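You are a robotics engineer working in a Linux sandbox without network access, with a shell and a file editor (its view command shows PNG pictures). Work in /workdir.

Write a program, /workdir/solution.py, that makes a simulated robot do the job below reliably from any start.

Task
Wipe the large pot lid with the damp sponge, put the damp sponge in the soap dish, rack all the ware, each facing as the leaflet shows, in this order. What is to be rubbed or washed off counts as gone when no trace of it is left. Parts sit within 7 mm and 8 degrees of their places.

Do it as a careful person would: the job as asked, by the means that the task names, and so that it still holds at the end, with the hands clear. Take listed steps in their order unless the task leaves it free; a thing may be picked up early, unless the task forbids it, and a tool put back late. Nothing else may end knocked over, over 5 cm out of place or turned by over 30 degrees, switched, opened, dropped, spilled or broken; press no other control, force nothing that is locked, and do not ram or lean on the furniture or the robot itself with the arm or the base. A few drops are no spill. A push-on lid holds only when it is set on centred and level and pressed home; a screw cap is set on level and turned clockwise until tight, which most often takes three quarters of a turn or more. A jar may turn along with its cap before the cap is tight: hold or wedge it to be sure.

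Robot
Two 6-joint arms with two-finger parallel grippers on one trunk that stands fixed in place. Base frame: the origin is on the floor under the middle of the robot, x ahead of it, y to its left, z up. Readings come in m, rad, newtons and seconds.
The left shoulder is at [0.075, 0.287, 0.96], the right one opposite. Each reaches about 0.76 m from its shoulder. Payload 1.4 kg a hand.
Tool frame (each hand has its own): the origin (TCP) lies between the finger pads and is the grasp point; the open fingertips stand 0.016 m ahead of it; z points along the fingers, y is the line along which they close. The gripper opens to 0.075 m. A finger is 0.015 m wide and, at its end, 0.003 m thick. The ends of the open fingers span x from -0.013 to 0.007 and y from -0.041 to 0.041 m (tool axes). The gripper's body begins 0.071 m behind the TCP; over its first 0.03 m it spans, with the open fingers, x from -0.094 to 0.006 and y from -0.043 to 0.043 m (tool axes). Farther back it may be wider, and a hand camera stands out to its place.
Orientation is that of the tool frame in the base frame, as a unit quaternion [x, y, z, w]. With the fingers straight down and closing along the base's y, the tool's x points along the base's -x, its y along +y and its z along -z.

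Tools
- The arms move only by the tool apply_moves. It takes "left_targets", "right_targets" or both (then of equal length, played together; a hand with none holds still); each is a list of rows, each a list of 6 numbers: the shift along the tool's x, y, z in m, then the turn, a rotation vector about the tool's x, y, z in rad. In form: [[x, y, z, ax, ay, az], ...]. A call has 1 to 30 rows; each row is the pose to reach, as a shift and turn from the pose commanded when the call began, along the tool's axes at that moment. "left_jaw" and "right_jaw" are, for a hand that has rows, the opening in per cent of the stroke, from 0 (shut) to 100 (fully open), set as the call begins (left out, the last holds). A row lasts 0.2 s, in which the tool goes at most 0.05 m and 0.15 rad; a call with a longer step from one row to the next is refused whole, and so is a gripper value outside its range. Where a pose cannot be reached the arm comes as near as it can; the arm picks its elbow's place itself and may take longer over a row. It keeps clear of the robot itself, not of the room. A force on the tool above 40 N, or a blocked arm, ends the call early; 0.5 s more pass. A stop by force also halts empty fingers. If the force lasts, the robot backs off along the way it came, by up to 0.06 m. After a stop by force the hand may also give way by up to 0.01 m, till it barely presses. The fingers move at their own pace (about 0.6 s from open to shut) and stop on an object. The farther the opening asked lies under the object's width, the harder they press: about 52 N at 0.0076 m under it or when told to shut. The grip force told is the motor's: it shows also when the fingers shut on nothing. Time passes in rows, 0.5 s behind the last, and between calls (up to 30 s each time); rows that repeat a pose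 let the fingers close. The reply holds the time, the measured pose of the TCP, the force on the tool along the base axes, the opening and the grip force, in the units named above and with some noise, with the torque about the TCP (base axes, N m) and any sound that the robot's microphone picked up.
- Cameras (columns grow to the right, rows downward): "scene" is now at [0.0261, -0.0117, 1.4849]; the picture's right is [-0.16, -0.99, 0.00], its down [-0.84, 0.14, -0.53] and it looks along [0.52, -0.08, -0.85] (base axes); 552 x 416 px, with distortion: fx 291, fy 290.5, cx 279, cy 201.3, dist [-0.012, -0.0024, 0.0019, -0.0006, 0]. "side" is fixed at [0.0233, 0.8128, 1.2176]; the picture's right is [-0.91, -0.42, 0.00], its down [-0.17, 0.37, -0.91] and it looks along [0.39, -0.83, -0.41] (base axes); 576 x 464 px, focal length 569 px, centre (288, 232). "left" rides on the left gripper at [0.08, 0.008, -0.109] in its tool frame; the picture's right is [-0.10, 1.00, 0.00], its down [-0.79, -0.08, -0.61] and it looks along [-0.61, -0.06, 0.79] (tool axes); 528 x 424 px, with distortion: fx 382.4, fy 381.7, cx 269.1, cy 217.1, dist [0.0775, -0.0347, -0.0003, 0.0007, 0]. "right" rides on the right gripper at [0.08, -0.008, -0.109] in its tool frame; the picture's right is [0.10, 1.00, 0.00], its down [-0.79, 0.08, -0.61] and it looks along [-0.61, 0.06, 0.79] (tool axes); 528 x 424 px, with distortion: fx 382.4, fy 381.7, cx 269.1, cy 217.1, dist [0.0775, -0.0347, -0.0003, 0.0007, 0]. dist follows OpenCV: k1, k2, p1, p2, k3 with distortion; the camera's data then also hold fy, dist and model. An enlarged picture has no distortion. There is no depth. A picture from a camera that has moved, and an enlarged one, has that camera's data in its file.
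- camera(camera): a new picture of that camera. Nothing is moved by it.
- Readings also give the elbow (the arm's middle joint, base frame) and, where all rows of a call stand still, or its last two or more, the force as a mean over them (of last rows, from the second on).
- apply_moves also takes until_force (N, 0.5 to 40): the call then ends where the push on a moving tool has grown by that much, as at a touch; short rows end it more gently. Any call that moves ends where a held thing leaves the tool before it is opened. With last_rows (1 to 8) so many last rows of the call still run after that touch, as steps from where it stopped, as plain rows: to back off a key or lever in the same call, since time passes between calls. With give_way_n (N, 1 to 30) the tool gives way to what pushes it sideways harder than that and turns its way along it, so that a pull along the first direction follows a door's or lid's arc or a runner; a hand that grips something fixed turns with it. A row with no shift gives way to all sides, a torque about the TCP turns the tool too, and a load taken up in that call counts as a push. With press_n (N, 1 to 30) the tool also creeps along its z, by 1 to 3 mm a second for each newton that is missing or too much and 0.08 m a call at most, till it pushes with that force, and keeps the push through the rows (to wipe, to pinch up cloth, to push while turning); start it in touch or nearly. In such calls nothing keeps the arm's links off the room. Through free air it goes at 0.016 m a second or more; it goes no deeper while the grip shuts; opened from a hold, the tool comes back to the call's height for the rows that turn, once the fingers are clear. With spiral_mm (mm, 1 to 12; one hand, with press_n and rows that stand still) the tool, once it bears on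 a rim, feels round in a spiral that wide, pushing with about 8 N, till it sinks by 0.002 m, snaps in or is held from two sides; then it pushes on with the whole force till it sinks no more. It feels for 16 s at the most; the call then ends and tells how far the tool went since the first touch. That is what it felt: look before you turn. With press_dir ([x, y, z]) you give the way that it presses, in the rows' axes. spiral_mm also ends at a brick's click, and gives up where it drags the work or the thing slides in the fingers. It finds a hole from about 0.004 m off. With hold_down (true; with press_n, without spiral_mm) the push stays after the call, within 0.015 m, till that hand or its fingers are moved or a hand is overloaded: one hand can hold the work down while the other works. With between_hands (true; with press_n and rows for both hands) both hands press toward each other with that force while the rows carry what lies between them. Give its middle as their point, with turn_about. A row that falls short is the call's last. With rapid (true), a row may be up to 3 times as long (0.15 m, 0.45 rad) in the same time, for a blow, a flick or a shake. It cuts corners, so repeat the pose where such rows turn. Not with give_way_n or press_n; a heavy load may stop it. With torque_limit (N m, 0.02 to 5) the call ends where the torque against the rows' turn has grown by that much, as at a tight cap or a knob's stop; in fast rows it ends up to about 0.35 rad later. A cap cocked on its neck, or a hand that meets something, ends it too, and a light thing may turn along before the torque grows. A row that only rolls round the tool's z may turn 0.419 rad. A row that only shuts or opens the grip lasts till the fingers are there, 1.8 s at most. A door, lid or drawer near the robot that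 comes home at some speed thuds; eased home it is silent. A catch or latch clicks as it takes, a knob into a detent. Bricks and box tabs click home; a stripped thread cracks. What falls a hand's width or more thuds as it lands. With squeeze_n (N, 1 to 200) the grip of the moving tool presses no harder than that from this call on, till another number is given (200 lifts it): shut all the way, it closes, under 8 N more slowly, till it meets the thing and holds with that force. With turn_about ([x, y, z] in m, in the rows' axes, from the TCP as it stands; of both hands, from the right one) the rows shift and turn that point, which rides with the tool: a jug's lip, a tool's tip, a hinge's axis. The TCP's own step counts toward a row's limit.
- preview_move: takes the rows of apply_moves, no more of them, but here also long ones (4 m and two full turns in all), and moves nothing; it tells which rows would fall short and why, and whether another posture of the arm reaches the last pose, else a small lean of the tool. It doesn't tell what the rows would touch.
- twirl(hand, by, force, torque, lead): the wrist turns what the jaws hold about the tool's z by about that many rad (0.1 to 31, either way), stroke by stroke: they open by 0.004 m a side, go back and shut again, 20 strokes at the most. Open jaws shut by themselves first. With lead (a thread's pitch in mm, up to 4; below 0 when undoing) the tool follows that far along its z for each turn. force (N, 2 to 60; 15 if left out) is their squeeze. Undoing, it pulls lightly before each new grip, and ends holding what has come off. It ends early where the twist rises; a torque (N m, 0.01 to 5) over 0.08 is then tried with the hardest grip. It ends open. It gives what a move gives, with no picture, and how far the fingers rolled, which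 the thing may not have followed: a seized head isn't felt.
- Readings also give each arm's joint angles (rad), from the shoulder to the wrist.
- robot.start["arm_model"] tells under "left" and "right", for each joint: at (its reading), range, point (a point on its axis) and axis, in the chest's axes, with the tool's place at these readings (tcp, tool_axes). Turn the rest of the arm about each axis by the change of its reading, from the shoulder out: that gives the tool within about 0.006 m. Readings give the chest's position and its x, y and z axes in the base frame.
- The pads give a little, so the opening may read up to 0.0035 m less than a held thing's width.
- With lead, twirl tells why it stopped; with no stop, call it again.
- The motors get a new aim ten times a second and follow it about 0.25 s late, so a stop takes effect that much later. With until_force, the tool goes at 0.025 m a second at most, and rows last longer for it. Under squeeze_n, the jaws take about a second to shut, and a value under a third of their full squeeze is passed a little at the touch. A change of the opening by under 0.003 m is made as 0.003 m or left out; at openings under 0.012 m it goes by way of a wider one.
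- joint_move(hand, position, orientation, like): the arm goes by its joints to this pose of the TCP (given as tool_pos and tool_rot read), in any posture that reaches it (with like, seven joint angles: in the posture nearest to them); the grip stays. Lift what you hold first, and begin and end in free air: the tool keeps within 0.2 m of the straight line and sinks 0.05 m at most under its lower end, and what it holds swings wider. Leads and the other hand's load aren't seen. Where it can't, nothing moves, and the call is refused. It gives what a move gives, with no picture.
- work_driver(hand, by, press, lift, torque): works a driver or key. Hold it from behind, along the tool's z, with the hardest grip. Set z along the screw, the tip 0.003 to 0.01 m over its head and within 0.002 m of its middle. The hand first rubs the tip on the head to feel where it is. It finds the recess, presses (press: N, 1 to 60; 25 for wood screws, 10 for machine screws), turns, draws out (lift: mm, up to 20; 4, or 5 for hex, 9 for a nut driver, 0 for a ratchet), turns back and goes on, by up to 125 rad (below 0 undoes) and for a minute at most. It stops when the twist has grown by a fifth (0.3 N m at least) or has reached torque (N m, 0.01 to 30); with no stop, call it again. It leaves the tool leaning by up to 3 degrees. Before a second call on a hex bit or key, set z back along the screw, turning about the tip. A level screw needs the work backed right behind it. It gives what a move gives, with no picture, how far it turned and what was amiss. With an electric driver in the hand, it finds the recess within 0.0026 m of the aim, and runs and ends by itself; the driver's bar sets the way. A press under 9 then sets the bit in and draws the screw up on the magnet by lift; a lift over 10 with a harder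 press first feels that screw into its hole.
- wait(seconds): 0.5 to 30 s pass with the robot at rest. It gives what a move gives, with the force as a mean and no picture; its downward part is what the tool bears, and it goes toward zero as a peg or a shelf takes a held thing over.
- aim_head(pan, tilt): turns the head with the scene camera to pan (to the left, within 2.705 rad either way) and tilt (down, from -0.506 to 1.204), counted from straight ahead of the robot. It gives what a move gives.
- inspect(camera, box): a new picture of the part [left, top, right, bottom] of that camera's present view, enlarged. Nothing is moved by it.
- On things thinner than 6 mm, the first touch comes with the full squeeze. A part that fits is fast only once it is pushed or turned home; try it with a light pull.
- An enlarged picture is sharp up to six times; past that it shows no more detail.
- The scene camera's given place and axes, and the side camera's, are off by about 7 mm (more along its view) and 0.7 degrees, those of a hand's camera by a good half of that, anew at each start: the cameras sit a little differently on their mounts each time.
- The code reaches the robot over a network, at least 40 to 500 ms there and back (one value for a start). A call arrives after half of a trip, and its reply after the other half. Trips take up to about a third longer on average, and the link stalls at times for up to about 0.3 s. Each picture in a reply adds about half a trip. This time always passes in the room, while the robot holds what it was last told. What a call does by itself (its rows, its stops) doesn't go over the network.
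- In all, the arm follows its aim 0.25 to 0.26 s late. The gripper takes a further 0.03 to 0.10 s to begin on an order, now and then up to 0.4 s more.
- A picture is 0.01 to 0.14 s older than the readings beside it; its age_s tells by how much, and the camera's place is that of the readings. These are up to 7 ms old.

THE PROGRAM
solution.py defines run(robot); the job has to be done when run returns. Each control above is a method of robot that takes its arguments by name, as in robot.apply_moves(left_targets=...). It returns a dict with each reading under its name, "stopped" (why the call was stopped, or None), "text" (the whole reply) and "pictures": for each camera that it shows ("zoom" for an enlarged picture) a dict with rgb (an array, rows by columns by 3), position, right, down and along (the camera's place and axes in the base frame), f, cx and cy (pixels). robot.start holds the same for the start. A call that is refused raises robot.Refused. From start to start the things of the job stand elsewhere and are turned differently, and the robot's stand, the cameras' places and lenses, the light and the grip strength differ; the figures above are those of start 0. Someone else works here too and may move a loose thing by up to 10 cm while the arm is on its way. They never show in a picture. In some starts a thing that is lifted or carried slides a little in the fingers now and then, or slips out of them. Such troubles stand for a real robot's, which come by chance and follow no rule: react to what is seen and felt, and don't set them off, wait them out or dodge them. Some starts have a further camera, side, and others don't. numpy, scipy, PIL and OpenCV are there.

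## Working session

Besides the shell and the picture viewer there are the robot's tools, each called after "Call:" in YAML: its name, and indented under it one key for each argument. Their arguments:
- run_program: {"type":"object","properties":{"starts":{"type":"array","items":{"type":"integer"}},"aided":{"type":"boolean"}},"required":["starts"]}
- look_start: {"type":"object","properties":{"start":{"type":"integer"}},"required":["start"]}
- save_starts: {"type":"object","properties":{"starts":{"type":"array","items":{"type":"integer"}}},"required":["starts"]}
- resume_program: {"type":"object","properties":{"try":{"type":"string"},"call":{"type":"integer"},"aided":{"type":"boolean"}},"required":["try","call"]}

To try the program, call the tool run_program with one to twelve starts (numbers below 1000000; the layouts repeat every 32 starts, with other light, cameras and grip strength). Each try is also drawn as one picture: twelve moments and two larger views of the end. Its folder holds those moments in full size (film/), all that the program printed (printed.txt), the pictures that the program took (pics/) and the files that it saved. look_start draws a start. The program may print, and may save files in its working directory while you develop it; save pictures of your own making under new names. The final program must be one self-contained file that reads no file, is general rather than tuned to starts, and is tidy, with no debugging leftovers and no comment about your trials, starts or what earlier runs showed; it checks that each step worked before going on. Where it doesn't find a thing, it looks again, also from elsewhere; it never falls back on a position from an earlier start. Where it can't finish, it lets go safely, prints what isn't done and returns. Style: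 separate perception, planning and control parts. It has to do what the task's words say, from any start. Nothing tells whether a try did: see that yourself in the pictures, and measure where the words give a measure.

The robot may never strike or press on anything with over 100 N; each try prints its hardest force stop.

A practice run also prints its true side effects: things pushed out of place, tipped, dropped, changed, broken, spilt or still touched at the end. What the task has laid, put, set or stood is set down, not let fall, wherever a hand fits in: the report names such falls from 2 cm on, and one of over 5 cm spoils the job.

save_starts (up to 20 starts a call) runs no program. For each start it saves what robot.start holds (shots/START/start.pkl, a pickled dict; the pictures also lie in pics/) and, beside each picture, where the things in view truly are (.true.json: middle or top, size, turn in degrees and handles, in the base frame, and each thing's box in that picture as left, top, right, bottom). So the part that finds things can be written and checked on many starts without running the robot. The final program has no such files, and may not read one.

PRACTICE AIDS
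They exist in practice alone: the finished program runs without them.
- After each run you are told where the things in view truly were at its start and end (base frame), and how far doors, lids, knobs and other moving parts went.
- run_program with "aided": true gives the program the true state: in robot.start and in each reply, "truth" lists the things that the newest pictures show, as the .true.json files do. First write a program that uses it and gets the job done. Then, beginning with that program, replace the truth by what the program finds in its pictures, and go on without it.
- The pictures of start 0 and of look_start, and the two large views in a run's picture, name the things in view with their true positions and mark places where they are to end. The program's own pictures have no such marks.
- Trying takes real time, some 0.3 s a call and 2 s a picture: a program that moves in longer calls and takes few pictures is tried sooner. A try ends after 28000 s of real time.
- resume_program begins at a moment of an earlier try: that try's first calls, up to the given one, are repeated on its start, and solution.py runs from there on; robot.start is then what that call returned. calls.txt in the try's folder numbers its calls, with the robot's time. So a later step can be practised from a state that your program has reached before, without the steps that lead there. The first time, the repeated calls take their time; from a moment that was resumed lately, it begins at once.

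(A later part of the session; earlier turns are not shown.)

```bash
cd /workdir && cat src/90_job.py src/85_steps.py
```

```text
# ======================================================================================
# The job
# ======================================================================================

class Wiping:
    """One hand holds the large lid by its knob and turns it, the other rubs it with the sponge."""

    def __init__(self, handler, plan):
        self.handler, self.plan, self.swing = handler, plan, 0.0
        self.wiper, self.holder = handler.arms[plan.wiper], handler.arms[plan.holder]
        self.lid, self.sponge = handler.site.the(LARGE_LID), handler.site.the(SPONGE)
        plan.at = shift(*self.lid.at[:2, 3], 0.0) @ spin(Z, heading(plan.at))

    def knob_move(self):
        grasp = spin(Z, heading(self.plan.at) + self.swing - heading(self.lid.at)) @ self.plan.knob_grasp
        return Move(0.0, self.plan.holder, self.lid, grasp, grasp)

    def take_up(self):
        """Take the sponge, by way of a rest on the lid if it cannot be taken in the right hold where it lies; then the knob."""
        handler, site, plan = self.handler, self.handler.site, self.plan
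        move = grip_for_wiping(site, self.sponge, plan)
        if move is None or move.merit < GOOD:
            handler.carry(*plan_moves(site, [self.sponge], seat_on_dome(self.lid, heading(plan.at)))[:1])
            handler.park(plan.holder)
            move = grip_for_wiping(site, self.sponge, plan)
        if move is None:
            raise Trouble("the sponge is not yet where the wiping hand can take it")
        handler.take(move)
        self.wiper.in_hand = inverse(plan.hold)
        handler.go(plan.wiper, plan.aside(0.12))
        handler.grasp(self.knob_move())

    def swing_to(self, angle):
        self.holder.follow(self.plan.on_knob(np.linspace(self.swing, angle, 5)[1:]), 0.1)
        self.holder.settle(0.002)
        self.swing = angle

    def turn_lid(self, facing):
        """Turn the lid, stroke by stroke, until this angle of it faces the wiping hand."""
        left = np.angle(np.exp(1j * (heading(self.plan.at) - facing - heading(self.lid.at))))
        while abs(left) > 0.04:
            stroke = np.clip(self.swing + left, -WIPE_SWING, WIPE_SWING) - self.swing
            if abs(stroke) > 0.04:
                self.swing_to(self.swing + stroke)
                left, self.lid.at = left - stroke, self.plan.at @ spin(Z, heading(self.lid.at) + stroke - heading(self.plan.at))
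            else:
                self.holder.grip(BY_KNOB.release)
                self.holder.held = None
                self.swing_to(-self.swing)
                self.handler.look_closely(self.plan.holder, self.lid, 0.02)
                self.holder.follow([self.lid.at @ self.knob_move().grasp])
                if not self.handler.shut_on(self.knob_move()):
                    raise Trouble("the knob is not in the fingers")
        self.handler.check_grip(self.plan.holder)

    def rub(self, depth):
        plan = self.plan
        self.wiper.follow([plan.stroke(0.0, 0.025), plan.stroke(0.0, 0.004)], 0.15)
        there_and_back = WIPE_ARC * np.array([0.0] + 2 * [0.5, 1.0, 0.5, 0.0, -0.5, -1.0, -0.5, 0.0])
        rubbed = self.wiper.follow(plan.stroke(there_and_back, -depth), 0.11)
        TRACE("rubbed", self.wiper, self.sponge)
        self.wiper.follow([plan.stroke(0.0, 0.025)], 0.15)
        self.handler.check_grip(plan.wiper)
        if not rubbed:
            raise Trouble("the sponge was stopped on the lid")

    def clean(self):
        """Rub along the stain and beyond its ends; while any of it shows, all round the lid."""
        along, around = [(degrees(-45, 45, 45), 0.008), (degrees(-66, 66, 44), 0.011)], [(degrees(-160, 160, 40), 0.011)]
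        for rounds in [along] * self.handler.site.stain_seen + [around]:
            for facings, depth in rounds:
                now = np.angle(np.exp(1j * (heading(self.plan.at) - heading(self.lid.at))))
                for facing in facings if now < 0 else facings[::-1]:
                    self.turn_lid(facing)
                    self.rub(depth)
                self.wiper.follow([self.plan.aside(0.08)], 0.15)
                TRACE("seen", is_clean(self.holder.look(), self.lid, self.holder.at))
            if is_clean(self.holder.look(), self.lid, self.holder.at):
                return
        raise Trouble("the stain does not come off")

    def finish(self):
        self.handler.let_go(self.plan.holder, self.holder.at @ shift(0.0, 0.0, -0.06))
        self.handler.park(self.plan.holder)


class Job(Handler):
    def __init__(self, robot):
        super().__init__(robot)
        self.wiped = False
        self.troubles = (Trouble, robot.Refused, ValueError, cv2.error)  # the last two: a fit or search had nothing to work on

    def recover(self):
        """Empty the hands, get them clear and look again."""
        for _ in range(3):
            try:
                self.free_hands()
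                return self.site.drainer is None or self.survey()
            except self.troubles as trouble:
                print(f"More trouble: {trouble}.")
                TRACE("trouble", trouble)
        raise Trouble("the hands do not get clear")

    def attempt(self, step, tries):
        """Do a step; after trouble, recover and start it anew."""
        for _ in range(tries):
            try:
                step()
                return True
            except self.troubles as trouble:
                print(f"Trouble: {trouble}.")
                TRACE("trouble", trouble)
                self.recover()
        return False

    def get_ready(self):
        self.park()
        self.find_drainer()
        self.survey()
        for hand in HANDS:
            self.calibrate(hand)
        if missing_from(self.site.things):
            self.survey()

    def wipe_lid(self):
        site = self.site
        if site.the(LARGE_LID).astray:
            self.carry(*righting_moves(site, site.the(LARGE_LID)))
            self.survey()
        lid, sponge, plan = site.the(LARGE_LID), site.the(SPONGE), plan_wipe(site)
        TRACE("wipe", plan)
        if covers(plan.at, sponge):
            self.carry(move_aside(site, sponge, plan))
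        if norm(gap(plan.at, lid.at)[:2]) > 0.001:
            self.carry(direct_move(site, lid, seat_on_table(LARGE_LID, plan.at)))
            self.survey()
            if norm(gap(plan.at, site.the(LARGE_LID).at)[:2]) > 0.015:
                raise Trouble("the large lid is not where it was put")
        wiping = Wiping(self, plan)
        wiping.take_up()
        wiping.clean()
        self.wiped = True
        wiping.finish()
        seat = seat_in_dish(site.the(DISH))
        if ways_to_seat(self.planner(plan.wiper), seat, plan.hold[None])[0][0] < GOOD:
            seat = seat_on_dome(wiping.lid, heading(plan.at))
        self.put(plan.wiper, seat)
        if seat.host.kind is DISH:
            self.survey()

    def put_sponge_away(self):
        """Bring the sponge into the dish; there, set it nearer the middle if it is off."""
        site = self.site
        for _ in range(3):
            sponge, seat = site.the(SPONGE), seat_in_dish(site.the(DISH))
            if not site.sponge_is_in_dish():
                self.carry(*plan_moves(site, [sponge], seat)[:1])
            elif move := not is_centred(sponge, seat.host) and direct_move(site, sponge, seat):
                self.carry(move)
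            else:
                return
            self.survey()
        if not site.sponge_is_in_dish():
            raise Trouble("the sponge is not in the soap dish")

    def shove_drainer(self, shove):
        TRACE("pull", shove)
        way = way_to_shove(self.site, shove)
        if way is None:
            raise Trouble("no hand gets at the drainer to slide it")
        (hand, clear, ready, end), arm = way, self.arms[way[0]]
        self.go(hand, clear, 0.0)
        arm.settle()
        if arm.feel(ready) > 0.008:
            raise Trouble("the fingers do not get at the drainer")
        arm.drag(end)
        TRACE("drawn", arm)
        arm.follow([nudged(arm.at, 0.006 * gap(ready, end) / norm(gap(ready, end)))], 0.03)
        arm.follow([arm.at @ shift(0.0, 0.0, -0.06)], 0.04)

    def draw_drainer_near(self):
        """Where seats are at the edge of the arms' reach, make room for the drainer and slide it nearer."""
        for _ in range(10):
            pull = plan_pull(self.site)
            if pull is None:
                return
            if moves := next_moves(self.site, [thing for thing in self.site.things if thing.astray and thing.kind in WARE]):
                self.carry(moves[0])
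            elif ware := in_the_way(self.site, pull):
                self.carry(move_clear_of(self.site, pull, ware[0]))
            else:
                self.shove_drainer(pull)
            self.survey()
            TRACE("checkpoint", pull)

    def push_drainer_back(self):
        for _ in range(6):
            if self.site.drainer_is_displaced():
                self.shove_drainer(plan_push(self.site))
                self.survey()
                TRACE("checkpoint", None)

    def rack_one(self, move):
        self.carry(move)
        self.survey(move.thing if move.seat.racked else None)

    def rack_ware(self):
        self.attempt(self.draw_drainer_near, 6)
        tries = {(kind, astray): 6 if astray else 4 + 3 * kind.count for kind in WARE for astray in (False, True)}
        while moves := next_moves(self.site, [thing for kind in WARE for thing in self.site.loose(kind) if tries[kind, thing.astray]]):
            tries[moves[0].thing.kind, moves[0].thing.astray] -= 1
            self.attempt(lambda: self.rack_one(moves[0]), 1)
            TRACE("checkpoint", moves[0])
        self.attempt(self.push_drainer_back, 4)

    def left_undone(self):
        site = self.site
        return (["wiping the large lid"] * (not self.wiped) + ["putting the sponge in the soap dish"] * (not site.sponge_is_in_dish())
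                + [f"racking a {seat.kind.name}" for seat in site.open_seats()] + ["racking the ware"] * (not site.seats)
                + [f"seating a {thing.kind.name} properly" for thing in site.things if thing.askew]
                + ["pushing the drainer back"] * bool(site.drainer_is_displaced()))

    def do(self):
        if (self.attempt(self.get_ready, 3) and self.attempt(lambda: self.wiped or self.wipe_lid(), 8)
                and self.attempt(self.put_sponge_away, 4)):
            self.rack_ware()
            if not self.site.sponge_is_in_dish():
                self.attempt(self.put_sponge_away, 4)


def run(robot):
    job = Job(robot)
    try:
        job.do()
    except job.troubles as trouble:
        print(f"Giving up: {trouble}.")
    undone = job.left_undone()
    print(f"Not done: {'; '.join(undone)}." if undone else "The job is done.")
# ======================================================================================
# Control: taking things and putting them down
# ======================================================================================

LOOSE_GRIP = 5.0


class Handler(Workplace):
    """Takes things and sets them down, and checks each of these steps."""

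    def look_closely(self, hand, thing, reach):
        """Update a lying thing's pose from the hand's camera, unless too little of it shows."""
        view = self.arms[hand].look()
        carried_ = {arm.held: Thing(arm.held.kind, arm.at @ arm.in_hand) for arm in self.arms.values() if arm.held}
        for other in (carried_.get(other, other) for other in self.site.things if other is not thing):
            if view.project(other.at[:3, 3])[1] < view.project(thing.at[:3, 3])[1]:
                view.hide(other.parts)
        if view.shows(thing.parts) > 0.1:
            at = sight_lying(view, thing, reach)
            if at is None:
                self.refuted.append(thing.at)
                raise Trouble(f"the {thing.kind.name} is not where it was")
            thing.at = at

    def check_grip(self, hand):
        arm = self.arms[hand]
        least, most = HANDLING[arm.held.kind].widths
        if not least < arm.opening < most:
            name, arm.held = arm.held.kind.name, None
            raise Trouble(f"the {name} is not in the fingers")
        if arm.held.kind is PLATE:
            arm.in_hand = plate_in_fingers(arm.in_hand, arm.opening)

    def shut_on(self, move):
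        """Shut the fingers gently, then firmly; tells whether they have a good bite of the thing."""
        arm, handling = self.arms[move.hand], HANDLING[move.thing.kind]
        arm.settle()
        arm.grip(0.0, min(handling.squeeze, 15.0))
        TRACE("shut", arm, move.thing)
        if not max(handling.bite, handling.widths[0]) < arm.opening < handling.widths[1]:
            arm.grip(handling.jaw)
            return False
        arm.held, arm.in_hand = move.thing, inverse(move.hold if move.thing.kind is PLATE else move.grasp)
        if move.thing.kind is not PLATE and handling.squeeze > 15.0:
            arm.grip(0.0, handling.squeeze)
        return True

    def grasp(self, move, depth=0.0):
        """Close in on a thing, looking at it twice on the way, and shut the fingers on it; failing that, a little deeper."""
        hand, thing, arm = move.hand, move.thing, self.arms[move.hand]
        self.go(hand, ways_to_take(thing.at @ move.grasp)[0], HANDLING[thing.kind].jaw)
        self.look_closely(hand, thing, 0.014)
        for deeper in (0.0, 0.002, 0.004):
            arm.follow(ways_to_take(thing.at @ move.grasp)[2 if deeper else 1:3], 0.1)
            arm.settle(0.0015)
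            self.look_closely(hand, thing, 0.014 if deeper else 0.008)
            entry, grasp = ways_to_take(thing.at @ move.grasp)[3:5]
            arm.follow([entry])
            arm.settle(0.002)
            if arm.feel(nudged(grasp, gap(grasp, entry) * (depth + deeper) / ENTRY_BACK)) > 0.013:
                break
            if self.shut_on(move):
                return
        raise Trouble(f"the fingers do not get round the {thing.kind.name}")

    def take(self, move):
        """Grasp and lift a thing.  A plate that does not line up with the fingers is put back and taken less deep."""
        arm, thing = self.arms[move.hand], move.thing
        for depth in (0.0, -0.0015, -0.003):
            if arm.held:
                self.put(move.hand, Seat(PLATE, thing.at, any_way_round=False))
            self.site.mishaps.append(thing.at @ move.grasp)
            self.grasp(move, depth)
            self.site.mishaps.pop()
            arm.follow([ways_to_take(thing.at @ move.grasp)[-1]], 0.05)
            arm.grip(0.0, HANDLING[thing.kind].squeeze)
            TRACE("lifted", arm, thing)
            self.check_grip(move.hand)
            if thing.kind is not PLATE or thing.astray or arm.opening < 0.003:
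                return

    def swivel(self, hand, angle):
        """Stand the held lid on its edge and, holding it loosely, turn the hand about its knob."""
        arm, lid = self.arms[hand], self.arms[hand].held
        merit, way = way_to_swivel(self.site, self.planner(hand), lid, inverse(arm.in_hand), angle)
        if merit == -np.inf:
            raise Trouble(f"there is no room to swivel the {lid.kind.name}")
        self.go(hand, way[0])
        arm.settle()
        self.check_grip(hand)
        if arm.feel(way[1]) > 0.012:
            raise Trouble(f"the {lid.kind.name} does not come down on the table")
        arm.grip(0.0, LOOSE_GRIP)
        TRACE("in", arm, lid, 0.0)
        standing = arm.at
        arm.follow([way[2], way[3], way[3]], 0.04)
        arm.grip(0.0, BY_KNOB.squeeze)
        TRACE("in", arm, lid, 0.0)
        arm.in_hand = inverse(swivelled(inverse(arm.in_hand), gap(standing, arm.at)[3:] @ standing[:3, 1]))
        arm.follow(way[4:])
        self.check_grip(hand)

    def way_to(self, hand, seat):
        (merit,), (way,) = ways_to_seat(self.planner(hand), seat, inverse(self.arms[hand].in_hand)[None])
        if merit == -np.inf:
            raise Trouble(f"there is no way to the place of the {seat.kind.name}")
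        return way

    def take_aim(self, hand, seat, way):
        """The way to a seat, corrected by a look at the held thing and at what is to bear it."""
        arm, was_in_hand, moved = self.arms[hand], self.arms[hand].in_hand, np.eye(4)
        self.check_grip(hand)
        view = arm.look()
        if seat.kind is not SPONGE:
            views = [view, self.around((arm.at @ arm.in_hand)[:3, 3])]
            seen = sight_held([view.seen_from(arm.at) for view in views], seat.kind, arm.in_hand, arm.opening)
            arm.in_hand = arm.in_hand if seen is None else seen
        if seat.host:
            was = seat.host.at
            self.look_closely(hand, seat.host, 0.02)
            moved = seat.host.at @ inverse(was)
            seat.at = moved @ seat.at
        if seat.racked:
            for thing in self.site.things:
                view.hide(Thing(thing.kind, arm.at @ arm.in_hand).parts if thing is arm.held else thing.parts, margin=6)
            self.sight(hand, view, False)
        return moved @ way @ was_in_hand @ inverse(arm.in_hand)

    def lower(self, hand, seat, way):
        """Go down a way by feel; tells whether the held thing got to its end.  For the last step a plate is held loosely."""
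        arm = self.arms[hand]
        arm.follow(way[:2])
        arm.settle()
        for T in way[2:-2]:
            left = arm.feel(T, 10.0)
            TRACE("in", arm, arm.held, left)
            self.check_grip(hand)
            if left > 0.012:
                return False
        if seat.kind is PLATE:
            arm.grip(0.0, LOOSE_GRIP)
        left = arm.feel(way[-2], 10.0)
        TRACE("in", arm, arm.held, left)
        if seat.kind is not PLATE:
            self.check_grip(hand)
        return left < 0.012 and gap(arm.at, way[-2])[2] < 0.007 if seat.racked else left < (0.03 if seat.kind is PLATE else 0.012)

    def put(self, hand, seat):
        arm, thing = self.arms[hand], self.arms[hand].held
        for _ in range(4):
            way = self.way_to(hand, seat)
            self.go(hand, way[0])
            TRACE("hover", arm, thing)
            way = self.take_aim(hand, seat, way)
            planner = self.planner(hand)
            if planner.ease(way).min() < -0.1 or planner.room(way, hand_points(arm.opening)).min() < -0.002:
                continue
            if self.lower(hand, seat, way):
                thing.at, thing.seat = (seat.rest, seat) if seat.racked else (way[-2] @ arm.in_hand, None)
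                if thing.kind is PLATE and not seat.racked:
                    thing.at = seat.at
                thing.astray = not seat.racked and toppled(thing.at)
                return self.let_go(hand, way[-1])
            self.site.mishaps.append(way[-2])
            arm.grip(0.0, HANDLING[thing.kind].squeeze)
            arm.follow([shift(0.0, 0.0, way[0][2, 3] - arm.at[2, 3]) @ arm.at], 0.04)
        raise Trouble(f"the {thing.kind.name} does not go into its place")

    def let_go(self, hand, *way_out):
        arm, thing = self.arms[hand], self.arms[hand].held
        arm.grip(max(HANDLING[thing.kind].release, arm.opening + 0.007))
        arm.held = None
        arm.follow(way_out, 0.05)
        TRACE("out", arm, thing)

    def carry(self, move=None):
        if move is None:
            raise Trouble("a thing cannot be brought to its place")
        TRACE("move", move)
        self.park(*(hand for hand in HANDS if hand != move.hand))
        seat, was = move.seat, copy(move.thing)
        self.take(move)
        if angle := swivel_in(was.kind, move.hold):
            self.swivel(move.hand, angle)
        if seat.host and seat.host.kind is DISH and lies_in(was, seat.host):
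            as_the_hand_sees = pose(None, gap(move.thing.at, was.at)[:3])
            seat.host.at, seat = as_the_hand_sees @ seat.host.at, replace(seat, at=as_the_hand_sees @ seat.at, host=None)
        self.put(move.hand, seat)

    def set_down(self, hand):
        """Get rid of a held thing: on the nearest free spot, or else on whatever lies under it."""
        arm, thing = self.arms[hand], self.arms[hand].held
        thing.at = arm.at @ arm.in_hand
        planner = self.planner(hand)
        seats = (Seat(thing.kind, spot @ spin(Z, turn))
                 for spot in self.site.free_spots(thing, 0.03) for turn in ([0.0] if thing.kind.round else degrees(0, 150, 30)))
        try:
            if angle := swivel_in(thing.kind, inverse(arm.in_hand)):
                self.swivel(hand, -angle)
            self.put(hand, next(seat for seat in seats if ways_to_seat(planner, seat, inverse(arm.in_hand)[None])[0][0] > 0.5))
        except (Trouble, StopIteration):
            if arm.held:
                lowest = min(part[:, 2].min() for part in Thing(thing.kind, arm.at @ arm.in_hand).parts)
                arm.follow([shift(0.0, 0.0, -lowest) @ arm.at], 0.025, until_force=8.0)
                self.let_go(hand, arm.at @ shift(0.0, 0.0, -0.05))

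    def free_hands(self):
        """After trouble: empty both hands and get them clear of the things."""
        for hand in sorted(HANDS, key=lambda hand: not (self.arms[hand].held and self.arms[hand].held.kind is SPONGE)):
            arm = self.arms[hand]
            if arm.held and not HANDLING[arm.held.kind].widths[0] < arm.opening:
                arm.held = None
            if not arm.held:
                arm.grip(max(arm.jaw, arm.opening + 0.012))
            if arm.at[2, 3] < 0.2:
                back = arm.at if arm.held else arm.at @ shift(0.0, 0.0, -0.03)
                arm.follow([back, shift(0.0, 0.0, 0.04) @ back], 0.05)
            if arm.held:
                self.set_down(hand)
            self.park(hand)
```

```bash
cd /workdir && cat src/65_strategy.py
```

```text
# ======================================================================================
# Planning: which hand moves what, and in which order
# ======================================================================================

GOOD = 1.7  # the merit from which a plan is taken without looking further


class Site:
    """What is where on the table, and how the arms stand to it."""

    def __init__(self, calibrations):
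        self.calibrations = calibrations
        self.drainer, self.home, self.front = None, None, None  # its pose, its first pose, the x of the table's edge
        self.things, self.seats, self.stain_seen, self.mishaps = [], [], False, []

    @property
    def middle(self):
        return self.home[:3, 3]

    @property
    def near_end(self):
        """The sign of the drainer's x at the end that faces the robot."""
        return -np.sign(self.home[0, 0])

    def drainer_is_displaced(self):
        return self.drainer is not None and norm(gap(self.drainer, self.home)[:3]) > 0.043

    def loose(self, kind):
        return [thing for thing in self.things if thing.kind is kind and thing.seat is None]

    def the(self, kind):
        if not self.loose(kind):
            raise Trouble(f"the {kind.name} is not in sight")
        return self.loose(kind)[0]

    def sponge_is_in_dish(self):
        return any(lies_in(sponge, dish) and not sponge.astray for sponge in self.loose(SPONGE) for dish in self.loose(DISH))

    def open_seats(self):
        return [seat for seat in self.seats if all(thing.seat is not seat for thing in self.things)]

    def racked_parts(self):
        return [part for thing in self.things if thing.seat for part in thing.parts]

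    def move_drainer(self, at):
        moved, self.drainer = at @ inverse(self.drainer), at
        for seat in self.seats:
            seat.at, seat.rest = moved @ seat.at, moved @ seat.rest
        for thing in self.things:
            thing.at = thing.seat.rest if thing.seat else thing.at

    def obstacles(self, but=(), more=()):
        """The solids on the table, without some things and with others that are not there yet.

        What stands behind the drainer is left alone, and cups that could topple get a wide berth.
        """
        things = [thing for thing in self.things + list(more) if thing not in but]
        berths = [drum(thing.kind.radius + 0.002, 0.03, thing.kind.height + 0.005).moved(thing.at)
                  for thing in things if thing.kind in (TUMBLER, CADDY) and not thing.seat]
        behind = block((self.middle[0] + 0.17, 1.3), (-0.9, self.middle[1] + 0.2), (0.0, 0.3))
        return ([behind] + [solid.moved(self.drainer) for solid in DRAINER_SOLIDS]
                + berths + [solid for thing in things for solid in thing.solids])

    def planner(self, hand, but=(), more=()):
        if self.drainer is None:
            solids = [block((0.1, 1.2), (-1.0, 1.0), (-0.1, 0.1))]
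        else:
            solids = [block((self.front - 0.02, 1.3), (-1.0, 1.0), (-0.1, -SKIM))] + self.obstacles(but, more)
        return Planner(self.calibrations[hand], [part.moved(self.calibrations[hand].foot()) for part in TRUNK] + solids, self.mishaps)

    def free_spots(self, thing, step, but=(), more=()):
        """Poses on the table where a thing would stand clear, the nearest to it first."""
        (x, y, _), radius = self.middle, thing.kind.radius
        spots = corners(np.arange(self.front + 0.75 * radius, x + 0.1, step), y + np.arange(-0.52, 0.53, step), (0.0,))
        rings = np.vstack([circle(radius, 0.006, 24), circle(radius / 2, 0.006, 8)])
        spots = spots[clearance(spots[:, None] + rings, self.obstacles((thing, *but), more)) > 0.013]
        return pose(None, spots[np.argsort(norm(spots - thing.at[:3, 3]))])


@dataclass
class Move:
    """A hand, its grasp on a thing, how the thing then hangs in it (both in the thing's frame), and where it goes."""
    merit: float
    hand: str
    thing: Thing
    grasp: np.ndarray
    hold: np.ndarray
    seat: Seat = None


def both(first, second):
    """The merit of two steps, mostly that of the worse."""
    return 0.6 * np.minimum(first, second) + 0.2 * (first + second)


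def best_of(moves):
    return max((move for move in moves if move and move.merit > -np.inf), key=lambda move: move.merit, default=None)


def seat_on_table(kind, at):
    return Seat(kind, at, at[2, 3], kind.round)


def way_to_swivel(site, planner, lid, hold, angle):
    """The merit and tool poses of the best way to stand a held lid on its far edge, turn the hand about the knob, and lift it."""
    axis, radius, spots = hold[:3, 1], lid.kind.radius, site.free_spots(Thing(BOWL, lid.at), 0.04, (lid,))
    on_edge = spin(axis, np.arctan2(radius, KNOB_MIDDLE) + angle / 4) @ pose(None, radius * np.cross(Z, axis))
    places = (spots[:, None] @ spin(Z, degrees(0, 330, 30)) @ on_edge).reshape(-1, 4, 4)
    ways = shift(0.0, 0.0, [0.04, -0.003, -0.003, -0.003, 0.04]) @ places[:, None] @ swivelled(hold, angle * np.array([0, 0, 0.5, 1, 1]))
    clear = clearance(carried(shift(0.0, 0.0, 0.01) @ places, np.vstack(lid.kind.parts)[::2]), planner.solids) > 0.012
    scores = np.where(clear, merits(planner, ways, 2 * KNOB_RADIUS), -np.inf)
    return scores.max(), ways[scores.argmax()]


def prospects(site, thing, places, seat, more=()):
    """For each pose at which a thing might lie, the best move that takes it from there to a seat, or None."""
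    handling, spins, found = HANDLING[thing.kind], spins_of(thing.kind), [None] * len(places)
    if len(places) and toppled(places[0]):
        handling, spins = RIGHTING[thing.kind], spins[np.abs((places[0] @ spins)[:, 2, 1]) < 0.2]
    for hand in HANDS:
        planner = site.planner(hand, (thing,), more)
        for grasp, hold, cost in zip(handling.grasps, handling.holds, handling.costs):
            turns = spins[(planner.ease(places[:, None] @ spins @ grasp) > 0).any(0)]
            seating = ways_to_seat(planner, seat, turns @ hold)[0] if len(turns) else np.zeros(0)
            if (angle := swivel_in(thing.kind, hold)) and np.isfinite(seating).any():
                seating = np.minimum(seating, way_to_swivel(site, planner, thing, grasp, angle)[0])
            turns, seating = turns[seating > -np.inf], seating[seating > -np.inf]
            if len(turns):
                scores = both(merits(planner, ways_to_take(places[:, None] @ turns @ grasp), handling.jaw), seating) - cost
                found = [best_of([old, Move(row.max(), hand, thing, turns[row.argmax()] @ grasp, turns[row.argmax()] @ hold, seat)])
                         for old, row in zip(found, scores)]
    return found


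def direct_move(site, thing, seat):
    return prospects(site, thing, thing.at[None], seat)[0]


def plan_moves(site, things, seat):
    """The moves that bring one of these things to a seat: one, or two by way of a free spot; none if there is no way."""
    direct = best_of(direct_move(site, thing, seat) for thing in things)
    plans = [[direct]] if direct else []
    for thing in things:
        if plans and worth(plans[-1]) > GOOD:
            break
        places = site.free_spots(thing, 0.04)
        if not thing.kind.round:
            places = (places[:, None] @ spin(Z, degrees(0, 135, 45))).reshape(-1, 4, 4)
        if toppled(thing.at):
            places = (places[:60:4, None] @ on_side(thing.kind, degrees(0, 330, 30))).reshape(-1, 4, 4)
        ahead = [(move, at) for move, at in zip(prospects(site, thing, places, seat), places) if move]
        for second, at in sorted(ahead, key=lambda found: -found[0].merit)[:16:2]:
            first = direct_move(site, thing, seat_on_table(thing.kind, at))
            if first:
                plans = sorted(plans + [[first, second]], key=worth)
                if first.merit > min(second.merit, 2.0):
                    break
    return max(plans, key=worth, default=[])


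def worth(moves):
    return min(move.merit for move in moves) - 0.4 * (len(moves) - 1)


def righting_moves(site, stray):
    """The moves that stand a thing that has gone astray on a free spot; a toppled cup may first have to be laid otherwise."""
    seats, direct = [seat_on_table(stray.kind, spot) for spot in site.free_spots(stray, 0.07)[:24]], None
    for seat in seats:
        direct = best_of([direct, direct_move(site, stray, seat)])
        if direct and direct.merit > GOOD:
            return [direct]
    plans = [moves for seat in seats[:12:3] if toppled(stray.at) and (moves := plan_moves(site, [stray], seat))]
    return max(plans + [[direct]] * bool(direct), key=worth, default=[])


def access(site, seat, more=()):
    """How well any hand can get at a seat, from -2 (not at all) up to GOOD."""
    handling, best = HANDLING[seat.kind], -2.0
    for hand in HANDS:
        planner = site.planner(hand, more=more)
        for k in np.argsort(handling.costs):
            best = max(best, ways_to_seat(planner, seat, handling.holds[k:k + 1])[0][0] - handling.costs[k])
            if best > GOOD:
                return GOOD
    return best


def next_moves(site, things):
    """The moves that bring one of these things to the first seat that can be filled well, and without barring the way to another.

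    What has gone astray is first stood on the table.
    """
    plans, seats = [], [seat for seat in site.open_seats() if any(thing.kind is seat.kind for thing in things)]
    for thing in things:
        if moves := thing.astray and righting_moves(site, thing):
            plans.append((worth(moves), moves))
            if worth(moves) > 1.0:
                return moves
    for seat in seats:
        if moves := plan_moves(site, [thing for thing in things if thing.kind is seat.kind and not thing.astray], seat):
            filled = [Thing(seat.kind, seat.rest, seat)]
            harms = [access(site, other) - after for other in seats if other is not seat
                     for after in [access(site, other, filled)] if after < GOOD]
            if worth(moves) > GOOD and max(harms, default=0.0) < 0.25:
                return moves
            plans.append((worth(moves) - 3 * max(harms, default=0.0), moves))
    return max(plans, key=lambda plan: plan[0], default=(0.0, []))[1]


# ----- drawing the drainer nearer, and pushing it back

GYRATION, LONGEST_SHOVE = 0.16, 0.045  # how widely the drainer's weight is spread on the table; how far it is slid in one go


@dataclass
class Shove:
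    """The fingers pull or push the drainer at `y` till its middle has slid by `slide` along its x; it turns as it goes."""
    y: float
    slide: float

    @property
    def effect(self):
        turn = spin(Z, -self.slide * self.y / GYRATION ** 2 / 2)
        return turn @ shift(self.slide, 0.0, 0.0) @ turn


def in_the_way(site, shove):
    floor = carried(site.drainer @ shove.effect, corners(np.linspace(-TRAY_X, TRAY_X, 20), np.linspace(-TRAY_Y, TRAY_Y, 32), (0.006,)))
    return [thing for thing in site.things if not thing.seat and clearance(floor, thing.solids) < 0.008]


def way_to_shove(site, shove):
    """The hand for the first stretch of a shove and its poses (clear of the drainer, ready, at the end), or None.

    To pull, the fingers stand behind the nearest wire; to push, they lean toward the tray's wall.
    """
    sense, stretch = np.sign(shove.slide), replace(shove, slide=np.clip(shove.slide, -LONGEST_SHOVE, LONGEST_SHOVE))
    pushing = sense != site.near_end
    x, z, leans = (TRAY_X + 0.012, 0.028, degrees(18, 54, 6)[::-1]) if pushing else (SLOTS[0][0], WIRE_Z - 0.002, degrees(0, 30, 6))
    leans, rolls = np.repeat(leans, 2), np.tile([np.pi / 2, -np.pi / 2], len(leans))
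    ready = tool_pose((site.near_end * x - 0.01 * sense, shove.y, z), np.arccos(-site.near_end), leans, rolls)
    ways = site.drainer @ np.stack([ready @ shift(0.0, 0.0, -0.06), ready, stretch.effect @ shift(0.004 * sense, 0.0, 0.0) @ ready], 1)
    scores = np.array([merits(planner, ways[:, :1 + pushing], 0.0) + 3 * np.minimum(planner.ease(ways).min(-1), 0.2)
                       for planner in map(site.planner, HANDS)]) - 2 * np.abs(leans - leans[0])
    side, best = np.unravel_index(scores.argmax(), scores.shape)
    return (HANDS[side], *ways[best]) if scores.max() > 0.5 else None


def plan_pull(site):
    """The pull, if any, that brings all seats well within reach.  It costs merit if it has to be undone, or if ware is in its way."""
    slides, best, chosen = np.arange(0.115 - norm(gap(site.drainer, site.home)[:3]), 0.005, -0.007)[::-1], -np.inf, None
    for pull in [None] + [Shove(y, site.near_end * slide) for slide in slides for y in (0.065, 0.11, 0.17)]:
        trial, cost = copy(site), 0.0
        if pull:
            trial.drainer = site.drainer @ pull.effect
            cost = 0.2 + 6 * abs(pull.slide) + 2 * abs(heading(pull.effect)) if way_to_shove(site, pull) else np.inf
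            cost += sum(1.0 if thing.kind in WARE else np.inf for thing in in_the_way(site, pull))
        trial.things, merit = [], -cost - 3 * trial.drainer_is_displaced()
        filled = [Thing(seat.kind, seat.rest, seat) for seat in seats_in(trial.drainer)]
        for k, thing in enumerate(filled):
            if merit > best:
                merit += access(trial, thing.seat, filled[:min(k, len(SLOTS))]) - GOOD
        if merit > best:
            best, chosen = merit, pull
    return chosen


def move_clear_of(site, pull, thing):
    """A move that takes a thing well out of the way of a pull."""
    spots = site.free_spots(thing, 0.05)
    spots = spots[DRAINER_SOLIDS[0].moved(site.drainer @ pull.effect).distance(spots[:, :3, 3]) > 0.1]
    return best_of(direct_move(site, thing, seat_on_table(thing.kind, spot)) for spot in spots[:24])


def plan_push(site):
    """The next push toward the drainer's first pose.  Loaded, it is walked back end by end, and stops short of what stands behind."""
    ends = corners((site.near_end * TRAY_X,), (-0.19, 0.19), (0.0,))
    lags = (carried(inverse(site.drainer) @ site.home, ends) - ends)[:, 0] + 0.015 * site.near_end
    y, lag = max(zip(ends[:, 1], lags), key=lambda end: -site.near_end * end[1])
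    return Shove(y, lag / (1 + (y / GYRATION) ** 2))


# ----- wiping

WIPE_ARC, WIPE_SWING, WIPE_SLOPE = np.radians(20), np.radians(23), np.radians(14)


@dataclass
class WipePlan:
    """Where the lid is to lie, with x toward the wiping hand; how that holds the sponge, and the other the knob."""
    merit: float
    wiper: str
    holder: str
    at: np.ndarray
    hold: np.ndarray
    knob_grasp: np.ndarray

    def stroke(self, angles, height):
        return shift(0.0, 0.0, height) @ self.at @ sponge_on_dome(angles, WIPE_SLOPE) @ self.hold

    def aside(self, distance):
        """Where the wiping hand waits."""
        return self.stroke(0.0, 0.06) @ shift(0.0, 0.0, -distance)

    def on_knob(self, angles):
        return self.at @ spin(Z, angles) @ self.knob_grasp


def wipe_plan(site, wiper, holder, hold, places, costs):
    """The best plan to wipe the lid at one of these poses with this hold on the sponge, or None."""
    moved = site.loose(LARGE_LID) + site.loose(SPONGE)
    wiping, holding = site.planner(wiper, moved), site.planner(holder, moved)
    grasps, swings = spin(Z, degrees(150, 210, 15)) @ BY_KNOB.grasps[1], np.array([-WIPE_SWING, 0.0, WIPE_SWING])
    local = WipePlan(0.0, wiper, holder, np.eye(4), hold, grasps[:, None])
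    strokes = np.concatenate([local.stroke(np.array([-WIPE_ARC, 0.0, WIPE_ARC]), 0.0), [local.aside(0.04)]])
    ways = places[:, None, None] @ np.concatenate([ways_to_take(grasps)[:, :-2], local.on_knob(swings)], 1)
    near = (wiping.ease(places[:, None] @ strokes).min(-1) > 0) & (holding.ease(ways).min(-1).max(-1) > 0)
    held = merits(holding, ways[near], BY_KNOB.jaw) - [0.3, 0.1, 0.0, 0.1, 0.3]
    scores = both(merits(wiping, places[near, None] @ strokes, 0.04), held.max(-1, initial=-np.inf)) - costs[near]
    for k in np.argsort(-scores)[:np.isfinite(scores).sum()]:
        plan = WipePlan(scores[k], wiper, holder, places[near][k], hold, grasps[held[k].argmax()])
        other = [solid for q in holding.calibration.joints(plan.on_knob(swings))[0] for solid in arm_solids(holding.calibration, q, 0.046)]
        if Planner(wiping.calibration, other).room(plan.at @ strokes, hand_points(0.04)).min() > 0.018:
            return plan
    return None


def covers(at, sponge):
    """Whether the large lid, laid at this pose, would come too near the sponge."""
    return clearance(carried(at, np.vstack([circle(r, 0.006) for r in (0.04, LARGE_LID.radius)])), sponge.solids) < 0.01


def plan_wipe(site):
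    """Where and how to wipe; it costs merit if the lid has to be moved for it, or the sponge."""
    lid, sponge = site.the(LARGE_LID), site.the(SPONGE)
    spots = np.concatenate([[shift(*lid.at[:2, 3], 0.0)], site.free_spots(lid, 0.02, (sponge,))])
    costs, headings = 0.3 * (np.arange(len(spots)) > 0) + 0.6 * covers(spots, sponge), spin(Z, degrees(0, 345, 15))
    places, costs = (spots[:, None] @ headings).reshape(-1, 4, 4), np.repeat(costs, len(headings))
    holds = HANDLING[SPONGE].grasps[[5, 6, 4]]
    plan = best_of(wipe_plan(site, wiper, holder, hold, places, costs + 0.4 * k)
                   for wiper, holder in (HANDS, HANDS[::-1]) for k, hold in enumerate(holds))
    if plan is None:
        raise Trouble("there is no room for both hands at the lid")
    return plan


def move_aside(site, sponge, plan):
    """A move that takes the sponge out of the lid's way, to where it can be taken again."""
    lid, moves = Thing(LARGE_LID, plan.at), []
    for spot in site.free_spots(sponge, 0.03, more=(lid,))[:24]:
        for at in spot @ spin(Z, degrees(0, 135, 45)):
            onward = prospects(site, sponge, at[None], seat_on_dome(lid, heading(plan.at)), (lid,))[0]
            move = onward and direct_move(site, sponge, seat_on_table(SPONGE, at))
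            if move:
                moves.append(replace(move, merit=both(move.merit, onward.merit)))
        if moves and best_of(moves).merit > 2.0:
            break
    return best_of(moves)


def grip_for_wiping(site, sponge, plan):
    """The move by which the wiping hand takes the sponge, where it lies, in its hold for wiping; or None."""
    grasps = spins_of(SPONGE) @ plan.hold
    scores = merits(site.planner(plan.wiper, (sponge,)), ways_to_take(sponge.at @ grasps), STROKE)
    return best_of(Move(score, plan.wiper, sponge, grasp, grasp) for score, grasp in zip(scores, grasps))
```

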